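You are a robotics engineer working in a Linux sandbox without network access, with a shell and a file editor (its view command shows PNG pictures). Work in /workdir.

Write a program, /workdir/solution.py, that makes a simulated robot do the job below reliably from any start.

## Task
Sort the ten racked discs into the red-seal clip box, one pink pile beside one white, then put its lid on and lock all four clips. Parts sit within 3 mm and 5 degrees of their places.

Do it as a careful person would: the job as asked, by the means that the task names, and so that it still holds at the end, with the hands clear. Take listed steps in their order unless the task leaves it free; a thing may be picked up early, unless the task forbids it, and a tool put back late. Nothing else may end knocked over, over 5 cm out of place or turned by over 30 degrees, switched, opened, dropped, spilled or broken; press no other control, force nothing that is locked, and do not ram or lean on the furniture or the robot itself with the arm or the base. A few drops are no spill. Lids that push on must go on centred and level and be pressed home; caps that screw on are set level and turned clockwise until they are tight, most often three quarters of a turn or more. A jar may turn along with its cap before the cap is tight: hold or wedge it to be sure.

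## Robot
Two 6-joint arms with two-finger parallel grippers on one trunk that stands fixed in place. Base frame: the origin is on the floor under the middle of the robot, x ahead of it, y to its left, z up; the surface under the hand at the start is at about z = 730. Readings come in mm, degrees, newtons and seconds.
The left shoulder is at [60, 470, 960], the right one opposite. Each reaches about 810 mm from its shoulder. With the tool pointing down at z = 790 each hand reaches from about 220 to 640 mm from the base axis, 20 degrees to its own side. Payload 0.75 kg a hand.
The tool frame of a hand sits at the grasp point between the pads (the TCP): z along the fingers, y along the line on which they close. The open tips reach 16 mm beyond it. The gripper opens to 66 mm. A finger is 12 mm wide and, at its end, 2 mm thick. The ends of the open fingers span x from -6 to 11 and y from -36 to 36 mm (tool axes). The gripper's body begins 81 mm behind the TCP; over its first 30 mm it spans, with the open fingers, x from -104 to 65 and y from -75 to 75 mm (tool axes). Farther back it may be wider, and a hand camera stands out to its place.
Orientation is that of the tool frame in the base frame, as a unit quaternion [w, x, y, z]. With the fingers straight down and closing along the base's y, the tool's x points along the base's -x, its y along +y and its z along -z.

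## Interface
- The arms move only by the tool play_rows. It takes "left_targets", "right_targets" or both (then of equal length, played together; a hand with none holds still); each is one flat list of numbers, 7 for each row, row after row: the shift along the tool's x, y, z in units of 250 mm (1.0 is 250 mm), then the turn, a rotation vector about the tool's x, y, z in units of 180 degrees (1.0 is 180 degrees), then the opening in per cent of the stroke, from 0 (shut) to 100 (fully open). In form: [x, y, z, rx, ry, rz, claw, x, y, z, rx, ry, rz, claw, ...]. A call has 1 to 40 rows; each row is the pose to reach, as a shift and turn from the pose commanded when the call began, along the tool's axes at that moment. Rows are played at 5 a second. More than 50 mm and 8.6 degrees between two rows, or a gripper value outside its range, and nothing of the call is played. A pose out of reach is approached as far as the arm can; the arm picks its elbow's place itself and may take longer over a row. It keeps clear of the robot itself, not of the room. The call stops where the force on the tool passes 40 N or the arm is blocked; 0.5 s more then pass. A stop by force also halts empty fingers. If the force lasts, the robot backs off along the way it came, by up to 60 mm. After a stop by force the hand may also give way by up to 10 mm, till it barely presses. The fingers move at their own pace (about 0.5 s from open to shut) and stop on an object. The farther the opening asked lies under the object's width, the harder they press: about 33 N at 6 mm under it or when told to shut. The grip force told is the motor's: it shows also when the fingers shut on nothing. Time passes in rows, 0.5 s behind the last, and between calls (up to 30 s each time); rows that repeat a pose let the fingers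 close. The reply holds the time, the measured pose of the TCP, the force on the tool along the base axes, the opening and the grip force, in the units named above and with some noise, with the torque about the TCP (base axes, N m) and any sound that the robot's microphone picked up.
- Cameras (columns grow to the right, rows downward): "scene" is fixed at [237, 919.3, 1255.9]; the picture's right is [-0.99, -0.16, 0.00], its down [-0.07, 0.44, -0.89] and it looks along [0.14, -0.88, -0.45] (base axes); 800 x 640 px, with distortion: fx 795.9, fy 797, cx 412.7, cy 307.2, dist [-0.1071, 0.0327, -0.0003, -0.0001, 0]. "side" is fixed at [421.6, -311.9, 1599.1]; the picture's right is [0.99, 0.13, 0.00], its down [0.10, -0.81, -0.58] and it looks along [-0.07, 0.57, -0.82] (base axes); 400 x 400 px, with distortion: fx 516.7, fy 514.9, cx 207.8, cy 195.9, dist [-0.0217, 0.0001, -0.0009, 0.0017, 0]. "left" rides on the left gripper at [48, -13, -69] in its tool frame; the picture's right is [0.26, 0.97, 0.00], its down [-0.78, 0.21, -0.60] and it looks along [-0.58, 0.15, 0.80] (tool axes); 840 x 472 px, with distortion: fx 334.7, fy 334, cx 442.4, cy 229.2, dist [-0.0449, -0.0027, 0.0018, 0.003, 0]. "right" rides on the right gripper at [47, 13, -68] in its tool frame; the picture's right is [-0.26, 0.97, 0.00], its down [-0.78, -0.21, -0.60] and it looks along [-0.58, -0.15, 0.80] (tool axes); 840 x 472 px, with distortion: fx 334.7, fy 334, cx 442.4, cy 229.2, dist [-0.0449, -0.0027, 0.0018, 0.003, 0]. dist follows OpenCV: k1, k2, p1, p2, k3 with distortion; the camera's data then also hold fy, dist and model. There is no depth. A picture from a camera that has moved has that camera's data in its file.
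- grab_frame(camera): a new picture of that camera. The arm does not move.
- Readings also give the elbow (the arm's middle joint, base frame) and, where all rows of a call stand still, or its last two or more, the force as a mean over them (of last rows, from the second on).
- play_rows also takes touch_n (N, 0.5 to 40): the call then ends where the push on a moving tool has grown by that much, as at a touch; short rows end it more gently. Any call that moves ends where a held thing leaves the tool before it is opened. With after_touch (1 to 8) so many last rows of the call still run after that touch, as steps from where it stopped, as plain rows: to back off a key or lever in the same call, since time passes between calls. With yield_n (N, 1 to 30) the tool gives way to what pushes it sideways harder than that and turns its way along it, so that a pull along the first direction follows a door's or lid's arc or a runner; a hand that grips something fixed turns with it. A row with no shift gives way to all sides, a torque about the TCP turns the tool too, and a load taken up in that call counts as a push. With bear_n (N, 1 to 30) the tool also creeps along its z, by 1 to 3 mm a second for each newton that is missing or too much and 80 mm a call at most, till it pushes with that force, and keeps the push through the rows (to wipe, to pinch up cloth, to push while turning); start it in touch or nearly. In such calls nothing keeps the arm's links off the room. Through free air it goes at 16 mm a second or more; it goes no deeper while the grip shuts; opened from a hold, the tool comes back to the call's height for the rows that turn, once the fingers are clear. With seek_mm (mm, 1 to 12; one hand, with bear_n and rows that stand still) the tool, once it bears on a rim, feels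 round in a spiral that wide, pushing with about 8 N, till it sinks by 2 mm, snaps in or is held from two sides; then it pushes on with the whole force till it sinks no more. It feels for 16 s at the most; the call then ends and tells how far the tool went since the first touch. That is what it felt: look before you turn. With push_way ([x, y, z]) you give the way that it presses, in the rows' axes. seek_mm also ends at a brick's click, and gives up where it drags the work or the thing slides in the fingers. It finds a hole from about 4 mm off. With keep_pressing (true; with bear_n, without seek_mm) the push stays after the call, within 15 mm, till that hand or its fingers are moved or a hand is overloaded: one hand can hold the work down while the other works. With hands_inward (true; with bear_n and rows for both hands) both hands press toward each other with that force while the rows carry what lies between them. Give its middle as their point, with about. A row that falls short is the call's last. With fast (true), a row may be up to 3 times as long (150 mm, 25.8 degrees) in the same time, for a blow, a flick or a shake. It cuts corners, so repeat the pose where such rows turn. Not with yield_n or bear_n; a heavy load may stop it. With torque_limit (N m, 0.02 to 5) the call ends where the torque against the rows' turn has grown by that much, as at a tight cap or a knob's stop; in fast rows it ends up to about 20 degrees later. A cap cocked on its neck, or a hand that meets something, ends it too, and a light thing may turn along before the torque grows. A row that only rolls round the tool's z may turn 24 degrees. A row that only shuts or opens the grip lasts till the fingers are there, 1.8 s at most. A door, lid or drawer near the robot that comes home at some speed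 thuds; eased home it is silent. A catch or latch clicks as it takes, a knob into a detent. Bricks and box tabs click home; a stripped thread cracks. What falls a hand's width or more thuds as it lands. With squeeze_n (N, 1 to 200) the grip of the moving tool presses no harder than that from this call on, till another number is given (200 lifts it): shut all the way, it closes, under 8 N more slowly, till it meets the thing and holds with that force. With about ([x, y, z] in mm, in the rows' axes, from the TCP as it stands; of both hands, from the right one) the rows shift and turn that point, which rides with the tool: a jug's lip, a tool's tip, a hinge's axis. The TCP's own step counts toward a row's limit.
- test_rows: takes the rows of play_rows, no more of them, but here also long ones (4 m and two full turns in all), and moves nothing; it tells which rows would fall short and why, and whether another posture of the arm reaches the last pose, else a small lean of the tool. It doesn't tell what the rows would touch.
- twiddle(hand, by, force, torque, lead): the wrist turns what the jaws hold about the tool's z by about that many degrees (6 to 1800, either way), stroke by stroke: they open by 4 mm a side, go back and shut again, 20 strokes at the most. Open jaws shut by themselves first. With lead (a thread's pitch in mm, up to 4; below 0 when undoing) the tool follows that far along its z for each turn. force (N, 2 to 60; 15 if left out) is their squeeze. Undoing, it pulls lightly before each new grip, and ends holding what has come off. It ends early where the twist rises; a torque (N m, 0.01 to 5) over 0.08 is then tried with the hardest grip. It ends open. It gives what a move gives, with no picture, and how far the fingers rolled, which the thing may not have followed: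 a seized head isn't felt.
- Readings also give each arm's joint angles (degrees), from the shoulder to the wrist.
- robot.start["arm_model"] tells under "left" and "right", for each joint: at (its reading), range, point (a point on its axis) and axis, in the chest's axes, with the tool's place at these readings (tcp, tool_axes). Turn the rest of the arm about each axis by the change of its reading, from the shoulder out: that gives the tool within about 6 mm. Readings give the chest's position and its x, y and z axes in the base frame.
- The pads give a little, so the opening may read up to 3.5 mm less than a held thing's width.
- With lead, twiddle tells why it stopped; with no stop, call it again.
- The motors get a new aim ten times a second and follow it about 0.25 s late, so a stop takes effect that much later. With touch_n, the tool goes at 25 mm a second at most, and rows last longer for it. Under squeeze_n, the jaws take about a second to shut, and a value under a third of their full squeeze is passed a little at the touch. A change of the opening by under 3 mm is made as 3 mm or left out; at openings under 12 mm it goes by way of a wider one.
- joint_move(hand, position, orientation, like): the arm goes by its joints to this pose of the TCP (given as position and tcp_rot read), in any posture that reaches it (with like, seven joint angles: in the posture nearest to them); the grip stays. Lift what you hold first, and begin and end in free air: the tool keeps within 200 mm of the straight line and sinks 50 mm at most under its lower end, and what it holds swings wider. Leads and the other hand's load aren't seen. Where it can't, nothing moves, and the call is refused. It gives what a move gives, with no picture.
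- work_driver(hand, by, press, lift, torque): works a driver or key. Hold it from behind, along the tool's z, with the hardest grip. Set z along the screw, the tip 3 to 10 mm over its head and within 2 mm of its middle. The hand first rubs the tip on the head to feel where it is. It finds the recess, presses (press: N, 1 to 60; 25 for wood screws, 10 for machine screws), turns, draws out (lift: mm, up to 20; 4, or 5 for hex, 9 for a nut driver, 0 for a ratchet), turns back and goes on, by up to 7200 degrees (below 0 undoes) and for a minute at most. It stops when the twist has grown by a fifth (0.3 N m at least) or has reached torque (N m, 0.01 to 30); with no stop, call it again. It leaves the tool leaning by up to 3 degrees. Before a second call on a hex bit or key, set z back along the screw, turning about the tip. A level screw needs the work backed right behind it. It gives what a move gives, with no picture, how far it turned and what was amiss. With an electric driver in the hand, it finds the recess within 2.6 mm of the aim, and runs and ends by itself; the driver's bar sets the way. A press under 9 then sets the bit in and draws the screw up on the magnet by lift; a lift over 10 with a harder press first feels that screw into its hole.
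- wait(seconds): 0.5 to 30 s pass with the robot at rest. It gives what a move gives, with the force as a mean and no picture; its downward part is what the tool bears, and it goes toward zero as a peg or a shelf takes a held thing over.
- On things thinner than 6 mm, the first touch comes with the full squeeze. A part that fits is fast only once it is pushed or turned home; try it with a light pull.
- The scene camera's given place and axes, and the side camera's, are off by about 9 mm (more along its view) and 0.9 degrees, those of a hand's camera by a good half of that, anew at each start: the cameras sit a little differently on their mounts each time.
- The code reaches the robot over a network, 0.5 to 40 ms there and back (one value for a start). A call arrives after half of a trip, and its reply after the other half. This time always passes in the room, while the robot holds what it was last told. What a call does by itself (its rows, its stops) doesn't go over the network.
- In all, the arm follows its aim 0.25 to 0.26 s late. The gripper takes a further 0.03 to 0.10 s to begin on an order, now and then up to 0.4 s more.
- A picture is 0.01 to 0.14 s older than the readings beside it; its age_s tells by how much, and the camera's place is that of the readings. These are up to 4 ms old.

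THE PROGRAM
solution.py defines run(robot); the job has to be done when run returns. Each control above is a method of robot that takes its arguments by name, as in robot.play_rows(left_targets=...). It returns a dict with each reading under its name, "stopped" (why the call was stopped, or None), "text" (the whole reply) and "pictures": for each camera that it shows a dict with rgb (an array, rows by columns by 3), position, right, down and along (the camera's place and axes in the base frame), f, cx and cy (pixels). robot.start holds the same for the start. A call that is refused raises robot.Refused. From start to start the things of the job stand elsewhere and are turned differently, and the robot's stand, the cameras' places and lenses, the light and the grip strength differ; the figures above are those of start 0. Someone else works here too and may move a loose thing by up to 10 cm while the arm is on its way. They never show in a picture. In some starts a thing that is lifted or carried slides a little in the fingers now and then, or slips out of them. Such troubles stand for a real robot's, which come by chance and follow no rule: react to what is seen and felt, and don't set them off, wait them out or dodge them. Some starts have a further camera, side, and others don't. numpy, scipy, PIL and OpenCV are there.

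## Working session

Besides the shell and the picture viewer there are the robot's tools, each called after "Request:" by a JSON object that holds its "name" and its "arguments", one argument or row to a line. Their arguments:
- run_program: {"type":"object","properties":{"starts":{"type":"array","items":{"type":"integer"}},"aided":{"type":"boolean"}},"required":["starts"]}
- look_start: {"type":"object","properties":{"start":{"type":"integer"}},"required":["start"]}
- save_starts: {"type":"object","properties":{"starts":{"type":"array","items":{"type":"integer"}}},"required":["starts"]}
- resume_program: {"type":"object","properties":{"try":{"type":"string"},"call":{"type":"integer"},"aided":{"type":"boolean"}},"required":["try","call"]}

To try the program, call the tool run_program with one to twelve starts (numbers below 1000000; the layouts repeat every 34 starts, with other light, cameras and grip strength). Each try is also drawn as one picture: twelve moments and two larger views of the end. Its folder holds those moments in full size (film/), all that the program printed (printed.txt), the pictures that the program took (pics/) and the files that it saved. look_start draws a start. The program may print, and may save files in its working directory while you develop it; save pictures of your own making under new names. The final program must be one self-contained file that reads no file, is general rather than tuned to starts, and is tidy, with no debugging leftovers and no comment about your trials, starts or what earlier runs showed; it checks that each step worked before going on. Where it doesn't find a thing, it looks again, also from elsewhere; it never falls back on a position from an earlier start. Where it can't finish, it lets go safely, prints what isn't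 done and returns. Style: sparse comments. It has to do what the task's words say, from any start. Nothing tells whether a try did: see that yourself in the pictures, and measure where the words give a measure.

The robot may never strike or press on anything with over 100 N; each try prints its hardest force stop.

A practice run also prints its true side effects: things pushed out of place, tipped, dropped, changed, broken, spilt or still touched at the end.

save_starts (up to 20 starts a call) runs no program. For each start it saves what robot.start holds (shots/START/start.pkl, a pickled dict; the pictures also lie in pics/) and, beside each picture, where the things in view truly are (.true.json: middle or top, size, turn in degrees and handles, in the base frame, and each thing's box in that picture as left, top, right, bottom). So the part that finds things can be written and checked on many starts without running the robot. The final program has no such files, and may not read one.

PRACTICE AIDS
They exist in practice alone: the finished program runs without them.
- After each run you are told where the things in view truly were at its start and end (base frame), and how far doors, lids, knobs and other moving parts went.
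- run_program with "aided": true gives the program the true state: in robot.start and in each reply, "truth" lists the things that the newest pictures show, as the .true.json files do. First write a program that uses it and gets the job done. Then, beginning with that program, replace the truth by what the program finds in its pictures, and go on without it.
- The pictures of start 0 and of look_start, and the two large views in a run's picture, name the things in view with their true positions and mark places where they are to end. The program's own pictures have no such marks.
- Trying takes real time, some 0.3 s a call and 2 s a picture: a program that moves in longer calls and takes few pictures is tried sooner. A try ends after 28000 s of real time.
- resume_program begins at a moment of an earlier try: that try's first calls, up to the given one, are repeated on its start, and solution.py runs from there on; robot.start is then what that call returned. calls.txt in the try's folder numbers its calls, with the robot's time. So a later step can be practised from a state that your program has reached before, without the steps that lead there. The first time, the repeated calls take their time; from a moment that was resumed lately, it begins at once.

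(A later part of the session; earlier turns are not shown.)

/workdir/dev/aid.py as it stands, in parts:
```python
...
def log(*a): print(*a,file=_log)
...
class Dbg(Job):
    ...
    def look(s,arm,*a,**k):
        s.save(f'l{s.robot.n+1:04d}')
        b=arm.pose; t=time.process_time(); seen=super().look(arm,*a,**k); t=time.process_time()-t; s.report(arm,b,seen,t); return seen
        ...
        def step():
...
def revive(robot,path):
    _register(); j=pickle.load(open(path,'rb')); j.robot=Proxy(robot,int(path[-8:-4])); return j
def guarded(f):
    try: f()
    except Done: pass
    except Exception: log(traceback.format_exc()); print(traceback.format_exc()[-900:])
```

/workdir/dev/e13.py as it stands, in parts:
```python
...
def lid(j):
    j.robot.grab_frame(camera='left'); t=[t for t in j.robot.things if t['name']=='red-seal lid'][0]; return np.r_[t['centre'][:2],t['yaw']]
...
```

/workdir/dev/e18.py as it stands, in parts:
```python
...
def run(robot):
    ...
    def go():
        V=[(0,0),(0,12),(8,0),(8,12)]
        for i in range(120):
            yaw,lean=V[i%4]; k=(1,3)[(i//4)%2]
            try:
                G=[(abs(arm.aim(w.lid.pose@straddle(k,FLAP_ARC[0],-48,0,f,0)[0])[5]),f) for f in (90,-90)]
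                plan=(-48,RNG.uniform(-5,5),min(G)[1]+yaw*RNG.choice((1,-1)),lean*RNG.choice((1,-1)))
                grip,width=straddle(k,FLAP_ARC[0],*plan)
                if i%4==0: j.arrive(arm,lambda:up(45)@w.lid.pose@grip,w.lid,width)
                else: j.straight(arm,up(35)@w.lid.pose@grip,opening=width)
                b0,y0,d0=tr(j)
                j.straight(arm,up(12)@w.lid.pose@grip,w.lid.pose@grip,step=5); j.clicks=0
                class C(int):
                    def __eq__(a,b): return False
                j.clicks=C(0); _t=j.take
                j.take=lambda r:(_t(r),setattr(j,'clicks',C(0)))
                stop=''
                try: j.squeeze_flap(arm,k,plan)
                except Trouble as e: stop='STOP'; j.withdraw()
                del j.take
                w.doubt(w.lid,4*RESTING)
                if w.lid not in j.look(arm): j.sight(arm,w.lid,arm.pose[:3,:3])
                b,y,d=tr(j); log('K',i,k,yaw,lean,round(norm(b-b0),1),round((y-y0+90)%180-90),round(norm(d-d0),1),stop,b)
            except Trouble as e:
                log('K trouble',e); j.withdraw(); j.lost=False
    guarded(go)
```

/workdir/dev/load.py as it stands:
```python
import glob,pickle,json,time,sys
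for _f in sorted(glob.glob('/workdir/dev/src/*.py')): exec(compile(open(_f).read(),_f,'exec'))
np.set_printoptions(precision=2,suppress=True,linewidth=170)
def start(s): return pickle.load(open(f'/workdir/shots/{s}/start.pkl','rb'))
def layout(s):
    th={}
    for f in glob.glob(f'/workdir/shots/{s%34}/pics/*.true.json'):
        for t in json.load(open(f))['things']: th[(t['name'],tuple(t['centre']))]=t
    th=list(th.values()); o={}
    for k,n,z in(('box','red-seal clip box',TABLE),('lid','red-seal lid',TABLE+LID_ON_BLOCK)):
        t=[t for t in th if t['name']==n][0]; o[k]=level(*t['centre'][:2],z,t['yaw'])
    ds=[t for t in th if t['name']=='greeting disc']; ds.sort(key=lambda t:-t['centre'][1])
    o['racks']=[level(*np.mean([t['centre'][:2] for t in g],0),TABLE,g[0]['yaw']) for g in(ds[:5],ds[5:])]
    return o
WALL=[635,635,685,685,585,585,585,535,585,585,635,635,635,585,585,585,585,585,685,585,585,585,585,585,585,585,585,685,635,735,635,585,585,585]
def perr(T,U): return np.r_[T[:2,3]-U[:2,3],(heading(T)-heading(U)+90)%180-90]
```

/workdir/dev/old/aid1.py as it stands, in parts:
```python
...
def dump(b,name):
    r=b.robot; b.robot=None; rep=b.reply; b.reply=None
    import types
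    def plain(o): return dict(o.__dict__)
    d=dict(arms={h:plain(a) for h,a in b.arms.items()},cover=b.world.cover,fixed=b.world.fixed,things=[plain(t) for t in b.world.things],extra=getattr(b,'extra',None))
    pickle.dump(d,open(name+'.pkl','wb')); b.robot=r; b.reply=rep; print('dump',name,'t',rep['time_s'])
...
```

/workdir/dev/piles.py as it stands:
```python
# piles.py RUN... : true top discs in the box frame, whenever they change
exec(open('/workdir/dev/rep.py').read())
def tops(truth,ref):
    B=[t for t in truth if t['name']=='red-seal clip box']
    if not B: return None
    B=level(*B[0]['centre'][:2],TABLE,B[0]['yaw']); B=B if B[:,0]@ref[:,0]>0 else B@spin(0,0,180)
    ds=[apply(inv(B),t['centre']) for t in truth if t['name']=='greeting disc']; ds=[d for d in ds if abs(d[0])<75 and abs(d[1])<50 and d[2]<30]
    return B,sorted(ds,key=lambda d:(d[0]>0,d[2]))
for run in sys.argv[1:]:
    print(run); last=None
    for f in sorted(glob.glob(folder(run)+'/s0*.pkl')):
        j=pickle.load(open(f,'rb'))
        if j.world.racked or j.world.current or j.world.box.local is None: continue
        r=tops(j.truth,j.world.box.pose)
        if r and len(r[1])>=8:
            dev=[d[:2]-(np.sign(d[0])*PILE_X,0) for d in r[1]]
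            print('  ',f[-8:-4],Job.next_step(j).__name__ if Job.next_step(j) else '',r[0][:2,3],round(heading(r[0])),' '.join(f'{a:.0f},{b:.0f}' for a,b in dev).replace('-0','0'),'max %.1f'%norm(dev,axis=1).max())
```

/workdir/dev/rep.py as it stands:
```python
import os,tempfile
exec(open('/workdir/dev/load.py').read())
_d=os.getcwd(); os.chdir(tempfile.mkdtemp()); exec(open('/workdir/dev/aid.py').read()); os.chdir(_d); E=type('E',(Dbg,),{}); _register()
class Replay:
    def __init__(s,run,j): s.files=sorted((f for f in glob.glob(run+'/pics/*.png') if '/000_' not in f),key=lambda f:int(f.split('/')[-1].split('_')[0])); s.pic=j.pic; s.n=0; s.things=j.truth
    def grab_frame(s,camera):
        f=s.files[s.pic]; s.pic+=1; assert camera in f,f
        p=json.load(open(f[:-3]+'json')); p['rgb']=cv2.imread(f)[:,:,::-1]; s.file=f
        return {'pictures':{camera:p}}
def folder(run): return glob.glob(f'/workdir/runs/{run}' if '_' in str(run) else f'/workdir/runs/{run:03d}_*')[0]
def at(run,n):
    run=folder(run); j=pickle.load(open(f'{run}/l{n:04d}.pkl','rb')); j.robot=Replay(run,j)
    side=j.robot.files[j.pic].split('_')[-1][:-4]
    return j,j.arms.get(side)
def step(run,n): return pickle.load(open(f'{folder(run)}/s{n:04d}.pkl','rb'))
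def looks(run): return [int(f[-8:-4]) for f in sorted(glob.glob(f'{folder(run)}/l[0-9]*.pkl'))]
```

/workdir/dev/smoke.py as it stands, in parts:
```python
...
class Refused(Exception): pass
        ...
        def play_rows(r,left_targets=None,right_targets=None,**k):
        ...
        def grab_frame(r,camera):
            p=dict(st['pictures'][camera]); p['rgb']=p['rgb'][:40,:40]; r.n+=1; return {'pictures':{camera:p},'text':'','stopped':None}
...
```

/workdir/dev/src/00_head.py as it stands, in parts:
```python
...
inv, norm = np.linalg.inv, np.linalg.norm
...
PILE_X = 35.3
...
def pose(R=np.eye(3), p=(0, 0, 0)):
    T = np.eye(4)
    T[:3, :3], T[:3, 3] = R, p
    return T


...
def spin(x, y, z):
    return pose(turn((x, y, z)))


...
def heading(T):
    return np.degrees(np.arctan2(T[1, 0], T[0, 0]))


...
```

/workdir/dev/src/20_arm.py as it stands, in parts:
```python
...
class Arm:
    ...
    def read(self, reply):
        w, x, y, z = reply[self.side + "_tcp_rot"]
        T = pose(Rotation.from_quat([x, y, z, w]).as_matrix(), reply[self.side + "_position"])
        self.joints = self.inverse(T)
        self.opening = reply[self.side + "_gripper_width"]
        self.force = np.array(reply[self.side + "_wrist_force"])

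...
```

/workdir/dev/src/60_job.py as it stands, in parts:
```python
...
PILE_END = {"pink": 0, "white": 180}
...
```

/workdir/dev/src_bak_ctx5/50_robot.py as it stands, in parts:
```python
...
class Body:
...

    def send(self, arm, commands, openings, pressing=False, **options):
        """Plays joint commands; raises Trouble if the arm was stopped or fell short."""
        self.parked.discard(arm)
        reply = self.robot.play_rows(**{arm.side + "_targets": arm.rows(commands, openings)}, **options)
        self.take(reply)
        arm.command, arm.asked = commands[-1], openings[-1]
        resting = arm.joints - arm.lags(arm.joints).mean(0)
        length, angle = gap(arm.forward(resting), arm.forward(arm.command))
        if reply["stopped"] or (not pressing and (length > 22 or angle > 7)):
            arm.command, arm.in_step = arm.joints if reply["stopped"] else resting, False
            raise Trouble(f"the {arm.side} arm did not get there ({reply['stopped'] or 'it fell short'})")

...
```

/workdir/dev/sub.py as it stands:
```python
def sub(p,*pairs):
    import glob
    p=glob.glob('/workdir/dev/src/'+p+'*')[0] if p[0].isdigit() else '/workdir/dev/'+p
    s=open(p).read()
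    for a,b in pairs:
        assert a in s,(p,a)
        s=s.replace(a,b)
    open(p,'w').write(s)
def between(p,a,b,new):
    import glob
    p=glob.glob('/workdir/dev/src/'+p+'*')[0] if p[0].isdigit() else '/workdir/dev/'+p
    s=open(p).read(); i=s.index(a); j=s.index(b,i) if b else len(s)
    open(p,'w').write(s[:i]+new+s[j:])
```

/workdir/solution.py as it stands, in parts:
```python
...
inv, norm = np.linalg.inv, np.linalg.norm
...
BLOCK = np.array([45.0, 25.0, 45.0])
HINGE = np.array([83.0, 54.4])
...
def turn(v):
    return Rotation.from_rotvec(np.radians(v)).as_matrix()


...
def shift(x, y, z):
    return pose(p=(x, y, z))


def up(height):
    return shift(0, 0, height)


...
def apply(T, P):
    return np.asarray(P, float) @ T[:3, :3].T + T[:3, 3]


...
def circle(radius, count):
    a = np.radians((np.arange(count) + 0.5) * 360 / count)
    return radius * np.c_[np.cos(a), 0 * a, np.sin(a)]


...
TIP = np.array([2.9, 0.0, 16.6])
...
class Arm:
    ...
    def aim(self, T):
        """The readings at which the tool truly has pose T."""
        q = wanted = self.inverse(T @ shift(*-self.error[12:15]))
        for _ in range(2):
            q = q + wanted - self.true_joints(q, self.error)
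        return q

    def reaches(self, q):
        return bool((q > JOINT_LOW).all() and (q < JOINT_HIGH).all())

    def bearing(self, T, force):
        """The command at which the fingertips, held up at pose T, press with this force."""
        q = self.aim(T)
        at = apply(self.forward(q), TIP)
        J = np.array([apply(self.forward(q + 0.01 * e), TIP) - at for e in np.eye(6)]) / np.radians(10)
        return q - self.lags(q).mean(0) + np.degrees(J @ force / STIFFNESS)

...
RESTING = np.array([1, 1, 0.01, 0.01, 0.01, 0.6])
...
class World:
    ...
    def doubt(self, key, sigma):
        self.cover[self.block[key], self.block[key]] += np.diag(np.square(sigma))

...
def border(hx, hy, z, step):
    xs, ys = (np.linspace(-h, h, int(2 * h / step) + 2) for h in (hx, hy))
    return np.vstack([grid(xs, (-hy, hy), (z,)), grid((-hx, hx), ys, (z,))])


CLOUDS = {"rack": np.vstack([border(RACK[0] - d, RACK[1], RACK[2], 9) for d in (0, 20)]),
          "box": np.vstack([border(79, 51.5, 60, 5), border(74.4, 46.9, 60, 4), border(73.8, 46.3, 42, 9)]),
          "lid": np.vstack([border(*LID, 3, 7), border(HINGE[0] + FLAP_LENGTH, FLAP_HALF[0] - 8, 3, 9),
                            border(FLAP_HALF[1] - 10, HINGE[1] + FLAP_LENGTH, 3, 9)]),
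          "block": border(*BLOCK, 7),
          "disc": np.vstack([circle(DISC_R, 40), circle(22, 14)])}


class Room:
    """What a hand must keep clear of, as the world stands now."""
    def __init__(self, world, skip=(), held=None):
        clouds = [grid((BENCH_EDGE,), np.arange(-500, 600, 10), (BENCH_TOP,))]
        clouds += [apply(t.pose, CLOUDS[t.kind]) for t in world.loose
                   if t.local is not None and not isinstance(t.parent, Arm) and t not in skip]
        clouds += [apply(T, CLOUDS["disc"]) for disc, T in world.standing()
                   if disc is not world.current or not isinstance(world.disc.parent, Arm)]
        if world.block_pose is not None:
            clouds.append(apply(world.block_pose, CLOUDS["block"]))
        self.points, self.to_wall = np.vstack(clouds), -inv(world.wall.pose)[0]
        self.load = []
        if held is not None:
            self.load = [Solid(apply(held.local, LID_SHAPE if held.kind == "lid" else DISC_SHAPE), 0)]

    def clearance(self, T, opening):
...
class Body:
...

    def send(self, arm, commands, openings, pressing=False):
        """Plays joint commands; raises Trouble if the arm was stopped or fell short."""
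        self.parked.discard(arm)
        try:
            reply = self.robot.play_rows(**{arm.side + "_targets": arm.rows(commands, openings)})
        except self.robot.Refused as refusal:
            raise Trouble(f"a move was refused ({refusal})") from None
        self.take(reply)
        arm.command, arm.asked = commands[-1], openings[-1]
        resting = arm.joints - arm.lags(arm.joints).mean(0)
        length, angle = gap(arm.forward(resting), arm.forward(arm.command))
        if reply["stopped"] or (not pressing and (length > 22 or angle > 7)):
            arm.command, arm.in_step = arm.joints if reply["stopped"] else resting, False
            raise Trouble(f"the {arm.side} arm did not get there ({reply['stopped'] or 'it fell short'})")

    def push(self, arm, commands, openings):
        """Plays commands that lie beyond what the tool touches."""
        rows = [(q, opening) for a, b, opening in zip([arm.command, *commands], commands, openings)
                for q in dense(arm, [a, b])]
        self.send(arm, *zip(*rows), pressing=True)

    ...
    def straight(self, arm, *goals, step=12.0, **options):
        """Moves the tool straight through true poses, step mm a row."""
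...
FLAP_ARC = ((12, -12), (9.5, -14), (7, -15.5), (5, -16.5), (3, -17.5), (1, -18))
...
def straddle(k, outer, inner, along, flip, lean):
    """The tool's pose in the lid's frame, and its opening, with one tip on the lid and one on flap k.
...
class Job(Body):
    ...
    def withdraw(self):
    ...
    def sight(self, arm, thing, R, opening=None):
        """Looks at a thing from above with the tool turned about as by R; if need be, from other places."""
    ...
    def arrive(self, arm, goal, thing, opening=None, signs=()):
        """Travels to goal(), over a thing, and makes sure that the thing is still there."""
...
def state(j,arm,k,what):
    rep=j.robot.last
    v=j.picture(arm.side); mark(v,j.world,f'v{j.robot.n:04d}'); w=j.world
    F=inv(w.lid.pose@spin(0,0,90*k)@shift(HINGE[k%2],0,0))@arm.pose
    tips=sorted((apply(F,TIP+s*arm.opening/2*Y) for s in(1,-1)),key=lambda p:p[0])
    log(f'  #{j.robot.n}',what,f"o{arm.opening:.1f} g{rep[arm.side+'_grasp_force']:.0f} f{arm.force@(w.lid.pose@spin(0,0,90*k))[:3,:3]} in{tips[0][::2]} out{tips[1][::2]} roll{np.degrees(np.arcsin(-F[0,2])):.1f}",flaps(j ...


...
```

```bash
cd /workdir && cat > dev/lay.py <<'E'
# lay.py RUN... : where each disc came to rest, against where it was let go
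exec(open('/workdir/dev/rep.py').read())
exec(open('/workdir/dev/piles.py').read().split('for run in')[0].split('\n',2)[2])
rows=[]
for d in sorted(sum((glob.glob(f'/workdir/runs/{int(a):03d}_*') for a in sys.argv[1:] if a.isdigit()),[])):
    ss=sorted(glob.glob(d+'/s0*.pkl')); ls=looks(d.split('/')[-1]); txt=open(d+'/log.txt').read(); prev={}
    for f,g in zip(ss,ss[1:]):
        j=pickle.load(open(f,'rb'))
        if not isinstance(j.world.disc.parent,Arm): continue
        k=pickle.load(open(g,'rb')); col=j.world.current.colour
        if k.counts[col]==j.counts[col]: continue
        a,b=int(f[-8:-4]),int(g[-8:-4]); blk=txt.split(f'== #{a} ')[1].split('\n== ')[0]
        plan=eval(re.findall(r'plan \w+ \(.*?, (\(.*?\))\)',blk)[0]); sg=1 if col=='pink' else -1
        num=lambda s:np.array(s.split(),float)
        m=re.findall(r'inbox\[(.*?)\] err\[(.*?)\]',blk); r=tops(k.truth,k.world.box.pose)
        if not m or not r: continue
        est,err=num(m[-1][0]),num(m[-1][1]); own=[p for p in r[1] if p[0]*sg>0]
        if len(own)!=k.counts[col]: continue
        ys=[p[1]*sg for p in own]; moved=max([abs(x-y) for x,y in zip(ys,prev.get(col,[]))],default=0); prev[col]=ys
        arm=j.world.disc.parent; h=j.world.disc.local
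        rows.append((d.split('start')[-1],arm.side[0],col[0],len(own),*plan,h[0,3],est[1]*sg,(est-err)[1]*sg,ys[-1],own[-1][0]*sg-PILE_X,moved,heading(k.world.box.pose@spin(0,0,PILE_END[col]))))
pickle.dump(rows,open('/tmp/lay.pkl','wb'))
A=np.array([r[3:] for r in rows],float); rms=lambda v:np.sqrt(np.mean(np.square(v)))
print(len(A),'rms est %.2f true at release %.2f rest %.2f  rest-release %.2f moved>1.5: %d'%(rms(A[:,5]),rms(A[:,6]),rms(A[:,7]),rms(A[:,7]-A[:,6]),(A[:,9]>1.5).sum()))
for r in rows:
    if abs(r[10])>2.3 or r[12]>1.6: print(*[f'{x:.1f}' if isinstance(x,float) else x for x in r])
for name,c in (('n',0),('way',1),('tilt',2),('flip',3)):
    print(name,' '.join(f'{v:.0f}:n{(A[:,c]==v).sum()} m{np.mean((A[:,7]-A[:,6])[A[:,c]==v]):.1f} r{rms(A[A[:,c]==v,7]):.1f}' for v in np.unique(A[:,c])))
E
python3 dev/lay.py 42 50
```

```text
117 rms est 0.80 true at release 1.06 rest 1.48  rest-release 1.68 moved>1.5: 5
19 l p 1 0 24 180 4.9 0.1 1.2 -3.7 0.2 0 168.5
19 l p 2 0 24 180 4.0 1.7 2.3 1.8 -3.0 2.5 168.5
19 l p 3 0 24 180 9.8 -0.2 2.0 -2.5 1.0 2.4 168.3
19 r w 4 0 8 180 1.6 -0.1 0.4 -2.5 1.0 1.0 -11.6
21 l p 4 0 24 180 1.1 -0.9 -1.1 3.4 0.3 0.0 148.2
26 l w 3 0 8 180 3.4 -0.8 -0.0 -3.9 0.9 0.9 -62.4
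45 l p 3 0 24 0 3.7 0.1 0.2 1.0 0.5 2.2 24.4
45 r p 5 0 24 180 0.5 -2.7 -1.8 -0.1 -0.9 2.9 24.3
49 l p 5 0 8 0 5.9 -0.9 -0.9 2.6 -0.3 1.0 -0.8
50 l p 3 0 24 0 3.8 -0.5 0.4 3.7 1.2 0.6 19.9
50 r p 4 0 24 180 1.8 1.5 -0.5 -3.5 0.7 0.9 20.0
53 r p 3 0 8 0 3.0 1.8 2.8 2.4 0.7 0.1 173.5
53 r p 4 0 0 0 1.4 0.2 0.5 -5.7 0.7 4.3 173.5
n 1:n23 m-0.3 r1.2 2:n24 m-0.1 r1.2 3:n24 m-0.4 r1.7 4:n24 m-0.5 r1.9 5:n12 m0.3 r1.3 6:n10 m0.3 r0.8
way 0:n117 m-0.2 r1.5
tilt 0:n6 m-1.1 r2.7 8:n17 m-0.4 r1.8 16:n8 m-0.3 r1.1 24:n84 m-0.1 r1.3 32:n2 m0.8 r1.2
flip 0:n58 m-0.1 r1.4 180:n59 m-0.3 r1.5
```

```bash
cd /workdir && cat > /tmp/a.py <<'E'
import pickle,numpy as np
R=pickle.load(open('/tmp/lay.pkl','rb')); A=np.array([r[3:] for r in R],float); np.set_printoptions(precision=2,suppress=True)
below=[];last={}
for r in R: below.append(last.get((r[0],r[2]),0)); last[r[0],r[2]]=r[10]
s=np.where(A[:,3]==0,1,-1); side=np.array([1 if r[1]=='l' else -1 for r in R])
F=np.c_[(A[:,4]-2.9)*s,A[:,5],A[:,6]-A[:,5],below,s,side*s,np.ones(len(A))]; y=A[:,7]
c,*_=np.linalg.lstsq(F,y,rcond=None); res=y-F@c; print('held est err below flip side*flip 1'); print(c,res.std(),np.sqrt(np.diag(np.linalg.inv(F.T@F)))*res.std(),F.std(0))
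print(np.histogram(abs(y),[0,.5,1,1.5,2,2.5,3,4,9])[0], A[:,8].mean(),A[:,8].std())
E
python3 /tmp/a.py; sed -n '/^def disc_outline\|^def disc_edges/,/^OUTLINES/p' dev/src/10_vision.py | head -70; grep -n "^def \|^class " dev/src/10_vision.py | tr '\n' ' '
```

```text
held est err below flip side*flip 1
[ 0.46  0.05  0.49  0.03  0.36 -0.28 -0.09] 1.3181621263469858 [0.12 0.16 0.19 0.09 0.17 0.16 0.14] [1.12 0.8  0.76 1.39 1.   1.   0.  ]
[41 27 15 16  9  3  5  1] 0.5519045259531069 0.5099152763959651
def disc_outline(eye):
    """A disc lies in the xz plane of its frame."""
    out = circle(1, 60)
    P = DISC_R * out
    face = np.sign(eye[1]) * np.where(((eye - P) * out).sum(1) > 0, -1, 1)
    return Edges("any", P + face[:, None] * DISC_T / 2 * Y, np.cross(Y, out), -out)


def rack_outline(eye):
    parts = []
    for k in range(4):
        a, b = RACK[:2] if k % 2 == 0 else RACK[1::-1]
        out, along, _ = turn((0, 0, 90 * k)).T
        near = eye @ out > a
        t = np.linspace(-0.92, 0.92, 32 if k % 2 == 0 else 20)[:, None]
        parts.append((a * out + t * b * along + (0 if near else RACK[2]) * Z,
                      0 * t + along, 0 * t + (Z if near else -out)))
    return Edges("wood", *map(np.vstack, zip(*parts)))


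OUTLINES = {"box": band("light", (79.5, 52.0, 12.2, 58.3, 56.5), (74.4, 46.9, 9.4, 60.4, 55.0)),
8:class View: 58:def grain(image): 63:def sample(image, uv, how=cv2.INTER_LINEAR, border=cv2.BORDER_REPLICATE): 69:class Edges: 84:class Match: 121:def settle(matches, prior, start=None, spread=0.0): 140:def gamble(matches, prior, state, most=60): 172:def agreement(pairs): 180:def ring(hx, hy, radius): 195:def band(channel, outer, inner): 208:def disc_outline(eye): 216:def rack_outline(eye): 233:def crossing(T, axis, eye, P): 241:def behind_disc(T, eye, P): 245:def behind_lid(T, eye, P): 263:def finger_outline(opening): 273:def fit_mount(shots, mount): 
```

```bash
cd /workdir && cat > /tmp/p2.py <<'E'
exec(open('/workdir/dev/sub.py').read())
sub('40',
 ('''          "block": border(*BLOCK, 7),
''','''          "block": border(*BLOCK, 7),
          "turret": np.vstack([apply(up(z) @ spin(90, 0, 0), circle(r, 40))
                               for z, r in ((-120, 100), *((z, 78) for z in range(-105, 61, 15)))]),
'''),
 ('''        clouds += [apply(t.pose, CLOUDS[t.kind]) for t in world.loose
''','''        clouds += [arm.shoulder + CLOUDS["turret"] for arm in world.arms.values()]
        clouds += [apply(t.pose, CLOUDS[t.kind]) for t in world.loose
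'''))
sub('50',
 ('def send(self, arm, commands, openings, pressing=False):','def send(self, arm, commands, openings, pressing=False, **options):'),
 ('self.robot.play_rows(**{arm.side + "_targets": arm.rows(commands, openings)})','self.robot.play_rows(**{arm.side + "_targets": arm.rows(commands, openings)}, **options)'),
 ('def push(self, arm, commands, openings):','def push(self, arm, commands, openings, **options):'),
 ('self.send(arm, *zip(*rows), pressing=True)','self.send(arm, *zip(*rows), pressing=True, **options)'))
E
python3 /tmp/p2.py; cat > dev/phase.py <<'E'
def snap(j):
    """True lid centre, its yaw from the flaps, and the discs by height."""
    j.robot.grab_frame(camera='scene'); T=j.robot.things
    b=np.mean([t['centre'][:2] for t in T if t['name'].startswith('red-seal')],0)
    pv={t['name']:np.array(t['pivot'][:2]) for t in T if 'dot' in t['name'] and 'pivot' in t}
    ds=[t['centre'] for t in T if t['name']=='greeting disc']; yaw=[t['yaw'] for t in T if t['name'].startswith('red-seal')]
    return b,np.array(yaw),np.array(ds,float)
def change(a,b):
    n=min(len(a[1]),len(b[1])); r=np.mean((b[1][:n]-a[1][:n]+90)%180-90); s=np.nan
    if len(a[2])==len(b[2])>=6:
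        p=(a[2][:,:2]-a[0])@turn((0,0,r))[:2,:2].T; d=b[2][:,:2]-b[0]-p; far=p@p[0]<0
        s=max(norm(d[m].mean(0)) for m in(far,~far) if m.any())
    return norm(b[0]-a[0]),r,s
E
cat > dev/e19.py <<'E'
exec(open('/workdir/dev/phase.py').read())
class E(Dbg):
    def take(s,reply): s.robot.last=reply; super().take(reply)
    save=report=lambda *a:None
def cycle(self,arm,k,plan,V):
    L=self.world.lid.pose; outward=(L@spin(0,0,90*k))[:3,0]; S=[snap(self)]; out=[]
    def note(w):
        S.append(snap(self)); r=self.robot.last
        F=inv(L@spin(0,0,90*k)@shift(HINGE[k%2],0,0))@arm.pose; tips=sorted((apply(F,TIP+s*arm.opening/2*Y) for s in(1,-1)),key=lambda p:p[0])
        out.append((w,*change(*S[-2:]),arm.opening,r[arm.side+'_grasp_force'],*tips[0],*tips[1]))
    def stage(outer, inner, press):
        grip, width = straddle(k, outer, inner, *plan[1:])
        return arm.bearing(L @ grip, -press * (Z + (12 - outer[0]) / 90 * outward)), width
    commands, widths = zip(*(stage(outer, plan[0], press) for outer, press in zip(FLAP_ARC[:1] * 2 + FLAP_ARC, (5, 10, 14, 17, 20, 20, 20, 20))))
    try:
        self.push(arm, commands + commands[-1:] * 3, [*widths, *widths[-1] - np.array([3, 6, 6])],squeeze_n=200); note('main')
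        for depth, press in ((20, 22), (21.5, 24)):
            inner = 2 - np.sqrt(max(arm.opening, 32) ** 2 - (depth - 2) ** 2)
            command = stage((2, -depth), inner, press)[0]
            self.push(arm, [(arm.command + command) / 2] + [command] * 2, [arm.opening - 6.5] * 3); note('fin%d'%depth)
    except Trouble: note('STOP')
    try:
        if V==1: self.push(arm,[arm.command]*2,[arm.opening-.5]*2); note('relax')
        if V==2:
            for n in (20,10,3): self.push(arm,[arm.command],[arm.asked],squeeze_n=n)
            note('relax')
        if V==3:
            self.push(arm, np.linspace(arm.command, arm.bearing(arm.pose, 0 * Z), 13)[1:], np.linspace(arm.asked,arm.opening+1,12)); note('unload')
        else:
            self.push(arm, np.linspace(arm.command, arm.bearing(arm.pose, 0 * Z), 7)[1:], [arm.asked] * 6); note('unload')
        self.straight(arm, arm.pose @ up(-45), step=9); note('up')
    except Trouble: note('STOP2'); self.withdraw()
    return out
def run(robot):
    j=revive(robot,'/workdir/runs/042_start0/s0405.pkl'); j.__class__=E; w=j.world; arm=j.arms['left']; R=[]
    def go():
        for i in range(96):
            V=i%4; k=(1,3,0,2)[(i//4)%4]
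            try:
                G=[(abs(arm.aim(w.lid.pose@straddle(k,FLAP_ARC[0],-48,0,f,0)[0])[5]),f) for f in (90,-90)]
                plan=(-48,0,min(G)[1],0)
                grip,width=straddle(k,FLAP_ARC[0],*plan)
                if not arm.reaches(arm.aim(w.lid.pose@grip)) or Room(w,[w.lid,w.box]).clearance(w.lid.pose@grip,width)<0: log('skip',k); continue
                if i%4==0: j.arrive(arm,lambda:up(45)@w.lid.pose@grip,w.lid,width)
                else: j.straight(arm,up(35)@w.lid.pose@grip,opening=width)
                j.send(arm,[arm.command],[width],squeeze_n=200)
                j.straight(arm,up(12)@w.lid.pose@grip,w.lid.pose@grip,step=5)
                R.append((i,V,k,cycle(j,arm,k,plan,V))); pickle.dump(R,open('R.pkl','wb'))
                w.doubt(w.lid,4*RESTING)
                if w.lid not in j.look(arm): j.sight(arm,w.lid,arm.pose[:3,:3])
            except Trouble as e:
                log('K trouble',e); j.withdraw(); j.lost=False
    guarded(go)
E
cat > dev/kst.py <<'E'
import pickle,sys,numpy as np,collections
R=pickle.load(open(f'/workdir/runs/{sys.argv[1]}/R.pkl','rb')); D=collections.defaultdict(list)
for i,V,k,out in R:
    for o in out: D[(-1 if o[0][:3] in sys.argv[2:] else V,o[0])].append(o[1:])
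print(len(R),'cycles; n | move mean max | turn mean n>2 | slip mean n>1.5 max | opening grip | in x z | out x z')
for key,v in sorted(D.items(),key=lambda kv:kv[0][0]):
    v=np.array(v); print(key,len(v),'| %.1f %.1f | %.1f %d | %.1f %d %.1f | %.1f %.0f | %.1f %.1f | %.1f %.1f'%(v[:,0].mean(),v[:,0].max(),v[:,1].mean(),(abs(v[:,1])>2).sum(),np.nanmean(v[:,2]),(v[:,2]>1.5).sum(),np.nanmax(v[:,2]),*v[:,[3,4,5,7,8,10]].mean(0)))
E
cat dev/src/*.py dev/aid.py dev/phase.py > solution.py; tail -n +2 dev/e19.py >> solution.py; python3 -c "compile(open('/workdir/solution.py').read(),'s','exec')"
```

```text
(no output)
```

Request:
{"name": "resume_program", "arguments": {
  "try": "042_start0",
  "call": 405,
  "aided": true
}}

```text
start 0: the program ran to its end; ended at 541 s after 1 calls; force stops 0; side effects: none; picture: runs/051_start0/film.png
truly, at the start (base frame, mm): red-seal clip box middle [394.0, 158.0, 760.0], turned -133.0 degrees; greeting disc middle [428.0, 398.0, 775.0], turned -115.0 degrees; greeting disc middle [461.0, 383.0, 775.0], turned -115.0 degrees; greeting disc middle [494.0, 368.0, 775.0], turned -115.0 degrees; greeting disc middle [526.0, 353.0, 775.0], turned -115.0 degrees; greeting disc middle [559.0, 338.0, 775.0], turned -115.0 degrees; greeting disc middle [327.0, -4.0, 775.0], turned -90.0 degrees; greeting disc middle [363.0, -4.0, 775.0], turned -90.0 degrees; greeting disc middle [399.0, -4.0, 775.0], turned -90.0 degrees; greeting disc middle [435.0, -5.0, 775.0], turned -90.0 degrees; greeting disc middle [471.0, -5.0, 775.0], turned -90.0 degrees; red-seal lid middle [564.0, 180.0, 776.0], turned -96.0 degrees; disc rack middle [399.0, -4.0, 744.0], turned -90.0 degrees; disc rack middle [494.0, 368.0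, 744.0], turned -115.0 degrees; red lid one-dot clip middle [554.0, 88.0, 780.0], turned to 0.0 degrees (shut 90.0, open 0.0); red lid four-dot clip middle [500.0, 187.0, 780.0], turned to 0.0 degrees (shut 90.0, open 0.0)
truly, at the end (base frame, mm): red-seal clip box middle [393.0, 168.0, 760.0], turned -117.0 degrees; greeting disc middle [413.0, 198.0, 733.0], turned 149.0 degrees; greeting disc middle [372.0, 141.0, 734.0], turned 143.0 degrees; greeting disc middle [413.0, 198.0, 734.0], turned 147.0 degrees; greeting disc middle [413.0, 198.0, 736.0], turned 147.0 degrees; greeting disc middle [373.0, 141.0, 737.0], turned 8.0 degrees; greeting disc middle [373.0, 141.0, 733.0], turned -22.0 degrees; greeting disc middle [414.0, 198.0, 737.0], turned -38.0 degrees; greeting disc middle [374.0, 140.0, 736.0], turned -38.0 degrees; greeting disc middle [410.0, 198.0, 739.0], turned -32.0 degrees; greeting disc middle [411.0, 196.0, 740.0], turned -20.0 degrees; red-seal lid middle [392.0, 168.0, 792.0], turned -117.0 degrees; red lid four-dot clip middle [343.0, 194.0, 785.0], turned to 90.0 degrees (shut 90.0, open 0.0); red lid three-dot clip middle [430.0, 241.0, 785.0], turned to 90.0 degrees (shut 90.0, open 0.0); red lid one-dot clip middle [354.0, 95.0, 785.0], turned to 90.0 degrees (shut 90.0, open 0.0); red lid two-dot clip middle [441.0, 143.0, 785.0], turned to 90.0 degrees (shut 90.0, open 0.0)
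truly, parts that move: red lid one-dot clip turns from 90 (shut) to 0 (open) degrees: 0 at the start, 0 to 90 on the way, 90 at the end; red lid four-dot clip turns from 90 (shut) to 0 (open) degrees: 0 at the start, 0 to 90 on the way, 90 at the end; red lid three-dot clip turns from 90 (shut) to 0 (open) degrees: 90 at the start, 90 to 90 on the way, 90 at the end; red lid two-dot clip turns from 90 (shut) to 0 (open) degrees: 90 at the start, 90 to 90 on the way, 90 at the end
^^^^^^^^^^^^^^^^^^
  File "solution.py", line 1412, in arrive
    self.travel(arm, aimed, opening)
    ~~~~~~~~~~~^^^^^^^^^^^^^^^^^^^^^
  File "solution.py", line 1125, in travel
    self.go(arm, goal, opening)
    ~~~~~~~^^^^^^^^^^^^^^^^^^^^
  File "solution.py", line 1129, in go
    self.resync(arm)
    ~~~~~~~~~~~^^^^^
  File "solution.py", line 1076, in resync
    self.take(self.robot.joint_move(hand=arm.side, position=T[:3, 3].tolist(), orientation=[w, x, y, z]))
    ~~~~~~~~~^^^^^^^^^^^^^^^^^^^^^^^^^^^^^^^^^^^^^^^^^^^^^^^^^^^^^^^^^^^^^^^^^^^^^^^^^^^^^^^^^^^^^^^^^^^^
  File "solution.py", line 1910, in take
    def take(s,reply): s.robot.last=reply; super().take(reply)
                                           ~~~~~~~~~~~~^^^^^^^
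  File "solution.py", line 1043, in take
    self.snaps += reply["text"].count("snap")
    ^^^^^^^^^^
AttributeError: 'E' object has no attribute 'snaps'
```

```bash
cd /workdir; python3 dev/kst.py 051_start0 mai fin STO; grep -c skip runs/051_start0/log.txt; grep "K trouble\|Error" runs/051_start0/log.txt | cut -c1-120 | head -5
```

```text
0
AttributeError: 'E' object has no attribute 'snaps'Traceback (most recent call last):
  File "/workdir/dev/kst.py", line 2, in <module>
    R=pickle.load(open(f'/workdir/runs/{sys.argv[1]}/R.pkl','rb')); D=collections.defaultdict(list)
                  ~~~~^^^^^^^^^^^^^^^^^^^^^^^^^^^^^^^^^^^^^^^^^^^
FileNotFoundError: [Errno 2] No such file or directory: '/workdir/runs/051_start0/R.pkl'
```

```bash
cd /workdir && sed -i 's/j.__class__=E; w=j.world/j.__class__=E; j.snaps=0; w=j.world/' dev/e19.py && cat dev/src/*.py dev/aid.py dev/phase.py > solution.py; tail -n +2 dev/e19.py >> solution.py; python3 - <<'E'
exec(open('/workdir/dev/rep.py').read())
j=step('042_start0',405); print([hasattr(j.world,a) for a in('wall','loose','wall_score')], j.open_clips); Room(j.world)
E
```

```text
[True, True, True] {}
```

Request:
{"name": "resume_program", "arguments": {
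  "try": "042_start0",
  "call": 405,
  "aided": true
}}

```text
start 0: the program ran to its end; ended at 3337 s after 1945 calls; force stops 7, the hardest at 65 N; side effects: none; picture: runs/052_start0/film.png
truly, at the start (base frame, mm): red-seal clip box middle [394.0, 158.0, 760.0], turned -133.0 degrees; greeting disc middle [428.0, 398.0, 775.0], turned -115.0 degrees; greeting disc middle [461.0, 383.0, 775.0], turned -115.0 degrees; greeting disc middle [494.0, 368.0, 775.0], turned -115.0 degrees; greeting disc middle [526.0, 353.0, 775.0], turned -115.0 degrees; greeting disc middle [559.0, 338.0, 775.0], turned -115.0 degrees; greeting disc middle [327.0, -4.0, 775.0], turned -90.0 degrees; greeting disc middle [363.0, -4.0, 775.0], turned -90.0 degrees; greeting disc middle [399.0, -4.0, 775.0], turned -90.0 degrees; greeting disc middle [435.0, -5.0, 775.0], turned -90.0 degrees; greeting disc middle [471.0, -5.0, 775.0], turned -90.0 degrees; red-seal lid middle [564.0, 180.0, 776.0], turned -96.0 degrees; disc rack middle [399.0, -4.0, 744.0], turned -90.0 degrees; disc rack middle [494.0, 368.0, 744.0], turned -115.0 degrees; red lid one-dot clip middle [554.0, 88.0, 780.0], turned to 0.0 degrees (shut 90.0, open 0.0); red lid four-dot clip middle [500.0, 187.0, 780.0], turned to 0.0 degrees (shut 90.0, open 0.0)
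truly, at the end (base frame, mm): red-seal clip box middle [384.0, 958.0, 51.0], turned -157.0 degrees; greeting disc middle [362.0, 939.0, 36.0], turned -7.0 degrees; greeting disc middle [362.0, 937.0, 37.0], turned -8.0 degrees; greeting disc middle [362.0, 936.0, 37.0], turned -9.0 degrees; red-seal lid middle [395.0, 929.0, 60.0], turned -157.0 degrees; lid block middle [564.0, 180.0, 752.0], turned -96.0 degrees; disc rack middle [400.0, -4.0, 744.0], turned -90.0 degrees; disc rack middle [492.0, 372.0, 744.0], turned -114.0 degrees
truly, parts that move: red lid one-dot clip turns from 90 (shut) to 0 (open) degrees: 0 at the start, 0 to 90 on the way, 90 at the end; red lid four-dot clip turns from 90 (shut) to 0 (open) degrees: 0 at the start, 0 to 90 on the way, 90 at the end; red lid three-dot clip turns from 90 (shut) to 0 (open) degrees: 90 at the start, 90 to 90 on the way, 90 at the end; red lid two-dot clip turns from 90 (shut) to 0 (open) degrees: 90 at the start, 90 to 90 on the way, 90 at the end
```

```bash
cd /workdir; python3 dev/kst.py 052_start0 mai fin STO; grep -c skip runs/052_start0/log.txt; grep "K trouble\|Error" runs/052_start0/log.txt | cut -c1-120 | head -5
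```

```text
71 cycles; n | move mean max | turn mean n>2 | slip mean n>1.5 max | opening grip | in x z | out x z
(-1, 'main') 71 | 9.5 644.0 | 0.5 3 | 1.3 4 37.3 | 46.1 2 | -49.5 -17.4 | -5.6 -31.4
(-1, 'fin20') 71 | 0.2 4.0 | -0.0 0 | 0.3 2 2.3 | 39.7 1 | -41.2 -19.8 | -4.4 -34.7
(-1, 'fin21') 64 | 1.3 77.1 | -0.8 1 | 0.1 0 0.6 | 33.6 1 | -31.0 -25.3 | -1.4 -41.1
(-1, 'STOP2') 15 | 0.0 0.0 | 0.0 0 | 0.0 0 0.0 | 31.7 0 | -34.9 -28.7 | -7.7 -44.9
(-1, 'STOP') 7 | 1.3 2.2 | -1.4 2 | 1.0 2 2.1 | 31.9 0 | -55.9 4.5 | -27.0 -9.0
(0, 'unload') 2 | 1.2 1.8 | -0.2 0 | 0.4 0 0.6 | 41.4 4 | -38.1 -1.3 | -0.3 -18.2
(0, 'up') 2 | 1.0 1.6 | 0.0 0 | 0.5 0 0.5 | 40.2 0 | -19.8 40.3 | 16.9 23.9
(1, 'relax') 23 | 0.1 1.5 | 0.0 0 | 0.2 1 1.5 | 33.1 0 | -33.3 -22.1 | -4.1 -37.6
(1, 'unload') 23 | 0.2 4.5 | -0.0 0 | 0.3 1 3.4 | 33.5 0 | -33.4 -21.4 | -3.8 -37.1
(1, 'up') 18 | 0.0 0.5 | 0.0 0 | 0.1 0 0.5 | 33.5 0 | -12.0 21.4 | 17.7 6.1
(2, 'relax') 23 | 0.0 0.5 | 0.0 0 | 0.1 0 0.4 | 33.4 0 | -33.5 -22.3 | -4.0 -37.8
(2, 'unload') 23 | 0.1 1.1 | -0.1 0 | 0.1 0 0.9 | 33.3 0 | -33.6 -21.9 | -4.1 -37.3
(2, 'up') 18 | 0.1 2.1 | 0.0 0 | 0.1 0 1.0 | 33.5 0 | -13.0 20.9 | 16.8 5.8
(3, 'unload') 23 | 0.3 6.5 | 0.4 1 | 0.2 1 1.6 | 33.0 0 | -32.8 -24.7 | -3.7 -40.2
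(3, 'up') 18 | 0.0 0.0 | 0.0 0 | 0.0 0 0.0 | 33.3 0 | -11.2 17.5 | 18.4 2.3
0
K trouble the lid is not where it was
K trouble the lid is not where it was
K trouble the left arm did not get there (it fell short)
K trouble the left arm did not get there (it fell short)
K trouble the left arm did not get there (it fell short)
```

```bash
cd /workdir && cat > dev/kraw.py <<'E'
import pickle,sys,numpy as np
R=pickle.load(open(f'/workdir/runs/{sys.argv[1]}/R.pkl','rb'))
for i,V,k,out in R[int(sys.argv[2]):int(sys.argv[3])]:
    print(i,f'V{V} k{k}',' | '.join(f'{o[0]} m{o[1]:.0f} r{o[2]:.0f} s{o[3]:.1f} o{o[4]:.0f} g{o[5]:.0f} in{o[6]:.0f},{o[8]:.0f} out{o[9]:.0f},{o[11]:.0f}' for o in out if o[0]!='up' or o[1]>1))
E
python3 dev/kraw.py 052_start0 0 13; grep "stopped in" runs/052_start0/log.txt | cut -c1-130 | head -8
```

```text
0 V0 k1 main m4 r6 s4.5 o49 g10 in-47,-2 out-0,-17 | fin20 m0 r0 s0.7 o45 g7 in-42,-2 out-1,-18 | fin21 m1 r0 s0.5 o43 g14 in-39,-2 out-0,-21 | unload m2 r-0 s0.6 o40 g3 in-38,-1 out-2,-19
1 V1 k1 main m1 r0 s0.9 o51 g19 in-46,-2 out2,-18 | fin20 m0 r0 s0.3 o50 g15 in-44,-2 out2,-19 | fin21 m0 r0 s0.5 o48 g14 in-42,-2 out2,-20 | relax m2 r0 s1.5 o49 g4 in-44,-2 out1,-20 | unload m0 r0 s0.0 o48 g3 in-43,-1 out1,-20
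2 V2 k1 main m0 r0 s1.1 o50 g15 in-46,-2 out2,-17 | fin20 m1 r0 s0.5 o49 g16 in-44,-2 out2,-19 | fin21 m0 r0 s0.2 o47 g15 in-42,-2 out1,-21 | relax m0 r0 s0.2 o48 g4 in-42,-2 out2,-21 | unload m0 r0 s0.3 o48 g4 in-42,-2 out2,-20
3 V3 k1 main m1 r0 s0.5 o51 g17 in-46,-2 out2,-18 | fin20 m0 r0 s0.2 o49 g14 in-44,-2 out2,-19 | fin21 m0 r0 s0.4 o47 g13 in-42,-2 out2,-20 | unload m6 r9 s0.9 o48 g0 in-42,-1 out2,-20
4 V0 k3 main m1 r0 s0.2 o51 g17 in-47,-2 out2,-17 | fin20 m0 r0 s0.2 o48 g12 in-44,-2 out2,-18 | fin21 m0 r0 s0.0 o44 g8 in-39,-2 out2,-19 | unload m0 r0 s0.2 o43 g6 in-39,-1 out1,-18 | up m2 r0 s0.5 o42 g0 in-21,40 out17,24
5 V1 k3 main m0 r0 s0.5 o51 g18 in-47,-2 out2,-17 | fin20 m0 r0 s0.2 o48 g10 in-43,-2 out2,-18 | fin21 m0 r0 s0.5 o46 g13 in-41,-2 out2,-20 | relax m0 r0 s0.0 o47 g5 in-41,-2 out2,-20 | unload m0 r0 s0.5 o56 g0 in-45,1 out6,-21
6 V2 k3 main m0 r0 s0.2 o51 g18 in-46,-2 out2,-17 | fin20 m0 r0 s0.5 o48 g11 in-44,-2 out2,-18 | fin21 m0 r0 s0.3 o44 g9 in-39,-2 out2,-19 | relax m0 r0 s0.4 o45 g5 in-39,-2 out2,-19 | unload m0 r0 s0.4 o43 g0 in-39,0 out1,-17
7 V3 k3 main m1 r0 s0.7 o50 g16 in-46,-2 out2,-17 | fin20 m0 r0 s0.2 o46 g8 in-42,-2 out2,-18 | fin21 m77 r-48 snan o40 g0 in-47,-27 out-11,-45 | unload m0 r0 s1.6 o40 g0 in-48,-31 out-12,-48
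13 V1 k2 main m0 r0 s0.0 o46 g0 in-56,-22 out-13,-37 | fin20 m0 r0 s0.0 o40 g0 in-45,-26 out-9,-42 | fin21 m0 r0 s0.0 o34 g0 in-37,-30 out-7,-47 | relax m0 r0 s0.0 o34 g0 in-37,-30 out-7,-46 | unload m0 r0 s0.0 o34 g0 in-36,-29 out-7,-46
14 V2 k2 main m0 r0 s0.0 o46 g0 in-56,-22 out-12,-37 | fin20 m0 r0 s0.0 o40 g0 in-46,-26 out-9,-42 | fin21 m0 r0 s0.0 o34 g0 in-37,-31 out-7,-47 | relax m0 r0 s0.0 o34 g0 in-37,-31 out-7,-47 | unload m0 r0 s0.0 o34 g0 in-36,-30 out-6,-47
15 V3 k2 main m0 r0 s0.0 o46 g0 in-56,-22 out-13,-37 | fin20 m0 r0 s0.0 o40 g0 in-46,-26 out-9,-41 | fin21 m0 r0 s0.0 o34 g0 in-36,-30 out-7,-46 | unload m0 r0 s0.0 o34 g0 in-35,-28 out-5,-44
17 V1 k1 main m10 r-6 s0.6 o45 g0 in-35,-21 out8,-33 | fin20 m4 r-2 s0.5 o38 g0 in-25,-27 out11,-40 | fin21 m1 r-1 s0.6 o31 g0 in-17,-28 out11,-43 | relax m0 r0 s0.0 o31 g0 in-17,-28 out11,-43 | unload m0 r0 s0.0 o31 g0 in-17,-28 out11,-43
18 V2 k1 main m0 r0 s0.0 o45 g0 in-37,-21 out7,-33 | fin20 m0 r0 s0.0 o39 g0 in-26,-27 out11,-41 | fin21 m0 r-1 s0.6 o33 g0 in-19,-28 out11,-43 | relax m0 r0 s0.2 o33 g0 in-18,-28 out11,-43 | unload m0 r0 s0.0 o33 g0 in-18,-28 out12,-42
   #839 play_rows stopped in row 2 (left hand): the force on the tool passed its limit at 52 N (the readings are from after the st
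   #865 play_rows stopped in row 3 (left hand): the force on the tool passed its limit at 46 N (the readings are from after the st
   #893 play_rows stopped in row 3 (left hand): the force on the tool passed its limit at 61 N (the readings are from after the st
   #1200 play_rows stopped in row 3 (left hand): the force on the tool passed its limit at 62 N (the readings are from after the s
   #1228 play_rows stopped in row 3 (left hand): the force on the tool passed its limit at 57 N (the readings are from after the s
   #1517 play_rows stopped in row 3 (left hand): the force on the tool passed its limit at 60 N (the readings are from after the s
   #1543 play_rows stopped in row 3 (left hand): the force on the tool passed its limit at 65 N (the readings are from after the s
```

```bash
cd /workdir && python3 - <<'E'
import glob,re
for d in sorted(glob.glob('runs/0[345][0-9]_*')):
    if int(d[5:8]) not in (33,34,35,36,42,50): continue
    try: L=open(d+'/log.txt').read()
    except: continue
    T={int(l.split()[0]):float(l.split()[1]) for l in open(d+'/calls.txt') if l[0].isdigit()}
    o=[]
    for n in re.findall(r"#(\d+) play_rows .*heard: [a-z, ]*click",L):
        n=int(n); k=0
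        while T[n-k]-T[n-k-1]<2 and k<5: k+=1
        o.append(k)
    if o: print(d[5:],o,end='; ')
E
grep -h "push o" runs/036_start7/log.txt runs/036_start6/log.txt | head -14 | cut -c1-70; grep -n "heard" runs/036_start7/log.txt runs/036_start6/log.txt | cut -c1-70
```

```text
036_start19 [0, 3, 0]; 036_start21 [2, 0, 0]; 036_start32 [0, 1, 0, 1]; 036_start5 [0, 0, 0, 0]; 036_start6 [1, 0, 0, 0]; 036_start7 [0, 0, 0, 0]; 042_start0 [0, 0, 0, 3]; 042_start21 [0, 0, 1, 0]; 042_start26 [0, 0, 0]; 042_start7 [0, 0, 0, 0]; 050_start44 [0, 0, 0, 0]; 050_start45 [0, 1, 0, 0]; 050_start46 [0, 0, 0, 0]; 050_start50 [0, 0, 0, 0]; 050_start53 [0, 0, 2, 0];    #79 push o51.1/45.5 19.0 [ 1.1  1.5 19.8]
   #80 push o61.0/60.8 0.0 [ 2.5  0.3 17.7]
   #91 push o49.9/45.5 12.9 [ 1.2  4.1 19.9]
   #92 push o61.2/60.8 0.0 [ 3.3 -2.4  1.2]
   #103 push o48.8/45.5 8.8 [-6.7  4.1 18.5]
   #104 push o60.7/60.8 0.0 [-1.  -8.  15.9]
   #115 push o49.5/45.5 14.9 [-2.2 -1.  17.7]
   #116 push o60.7/60.8 0.5 [-3.1  0.2 11.6]
   #88 push o50.8/45.5 17.7 [-3.2 -1.5 19.9]
   #89 push o48.6/44.8 10.2 [-6.7 -0.1 23. ]
   #90 push o60.5/60.8 0.6 [-3.8 -4.  19.7]
   #99 push o51.3/45.5 17.8 [ 2.   4.6 20.7]
   #100 push o61.4/60.8 0.1 [ 3.8  4.8 17.5]
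   #111 push o49.8/45.5 13.2 [ 0.   1.2 18. ]
runs/036_start7/log.txt:26:   #78 play_rows None ['heard: snap']
runs/036_start7/log.txt:28:   #79 play_rows None ['heard: click']
runs/036_start7/log.txt:37:   #91 play_rows None ['heard: click']
runs/036_start7/log.txt:46:   #103 play_rows None ['heard: click']
runs/036_start7/log.txt:55:   #115 play_rows None ['heard: click']
runs/036_start6/log.txt:26:   #87 play_rows None ['heard: snap']
runs/036_start6/log.txt:29:   #89 play_rows None ['heard: click']
runs/036_start6/log.txt:38:   #99 play_rows None ['heard: click']
runs/036_start6/log.txt:47:   #111 play_rows None ['heard: click']
runs/036_start6/log.txt:61:   #127 play_rows None ['heard: click']
```

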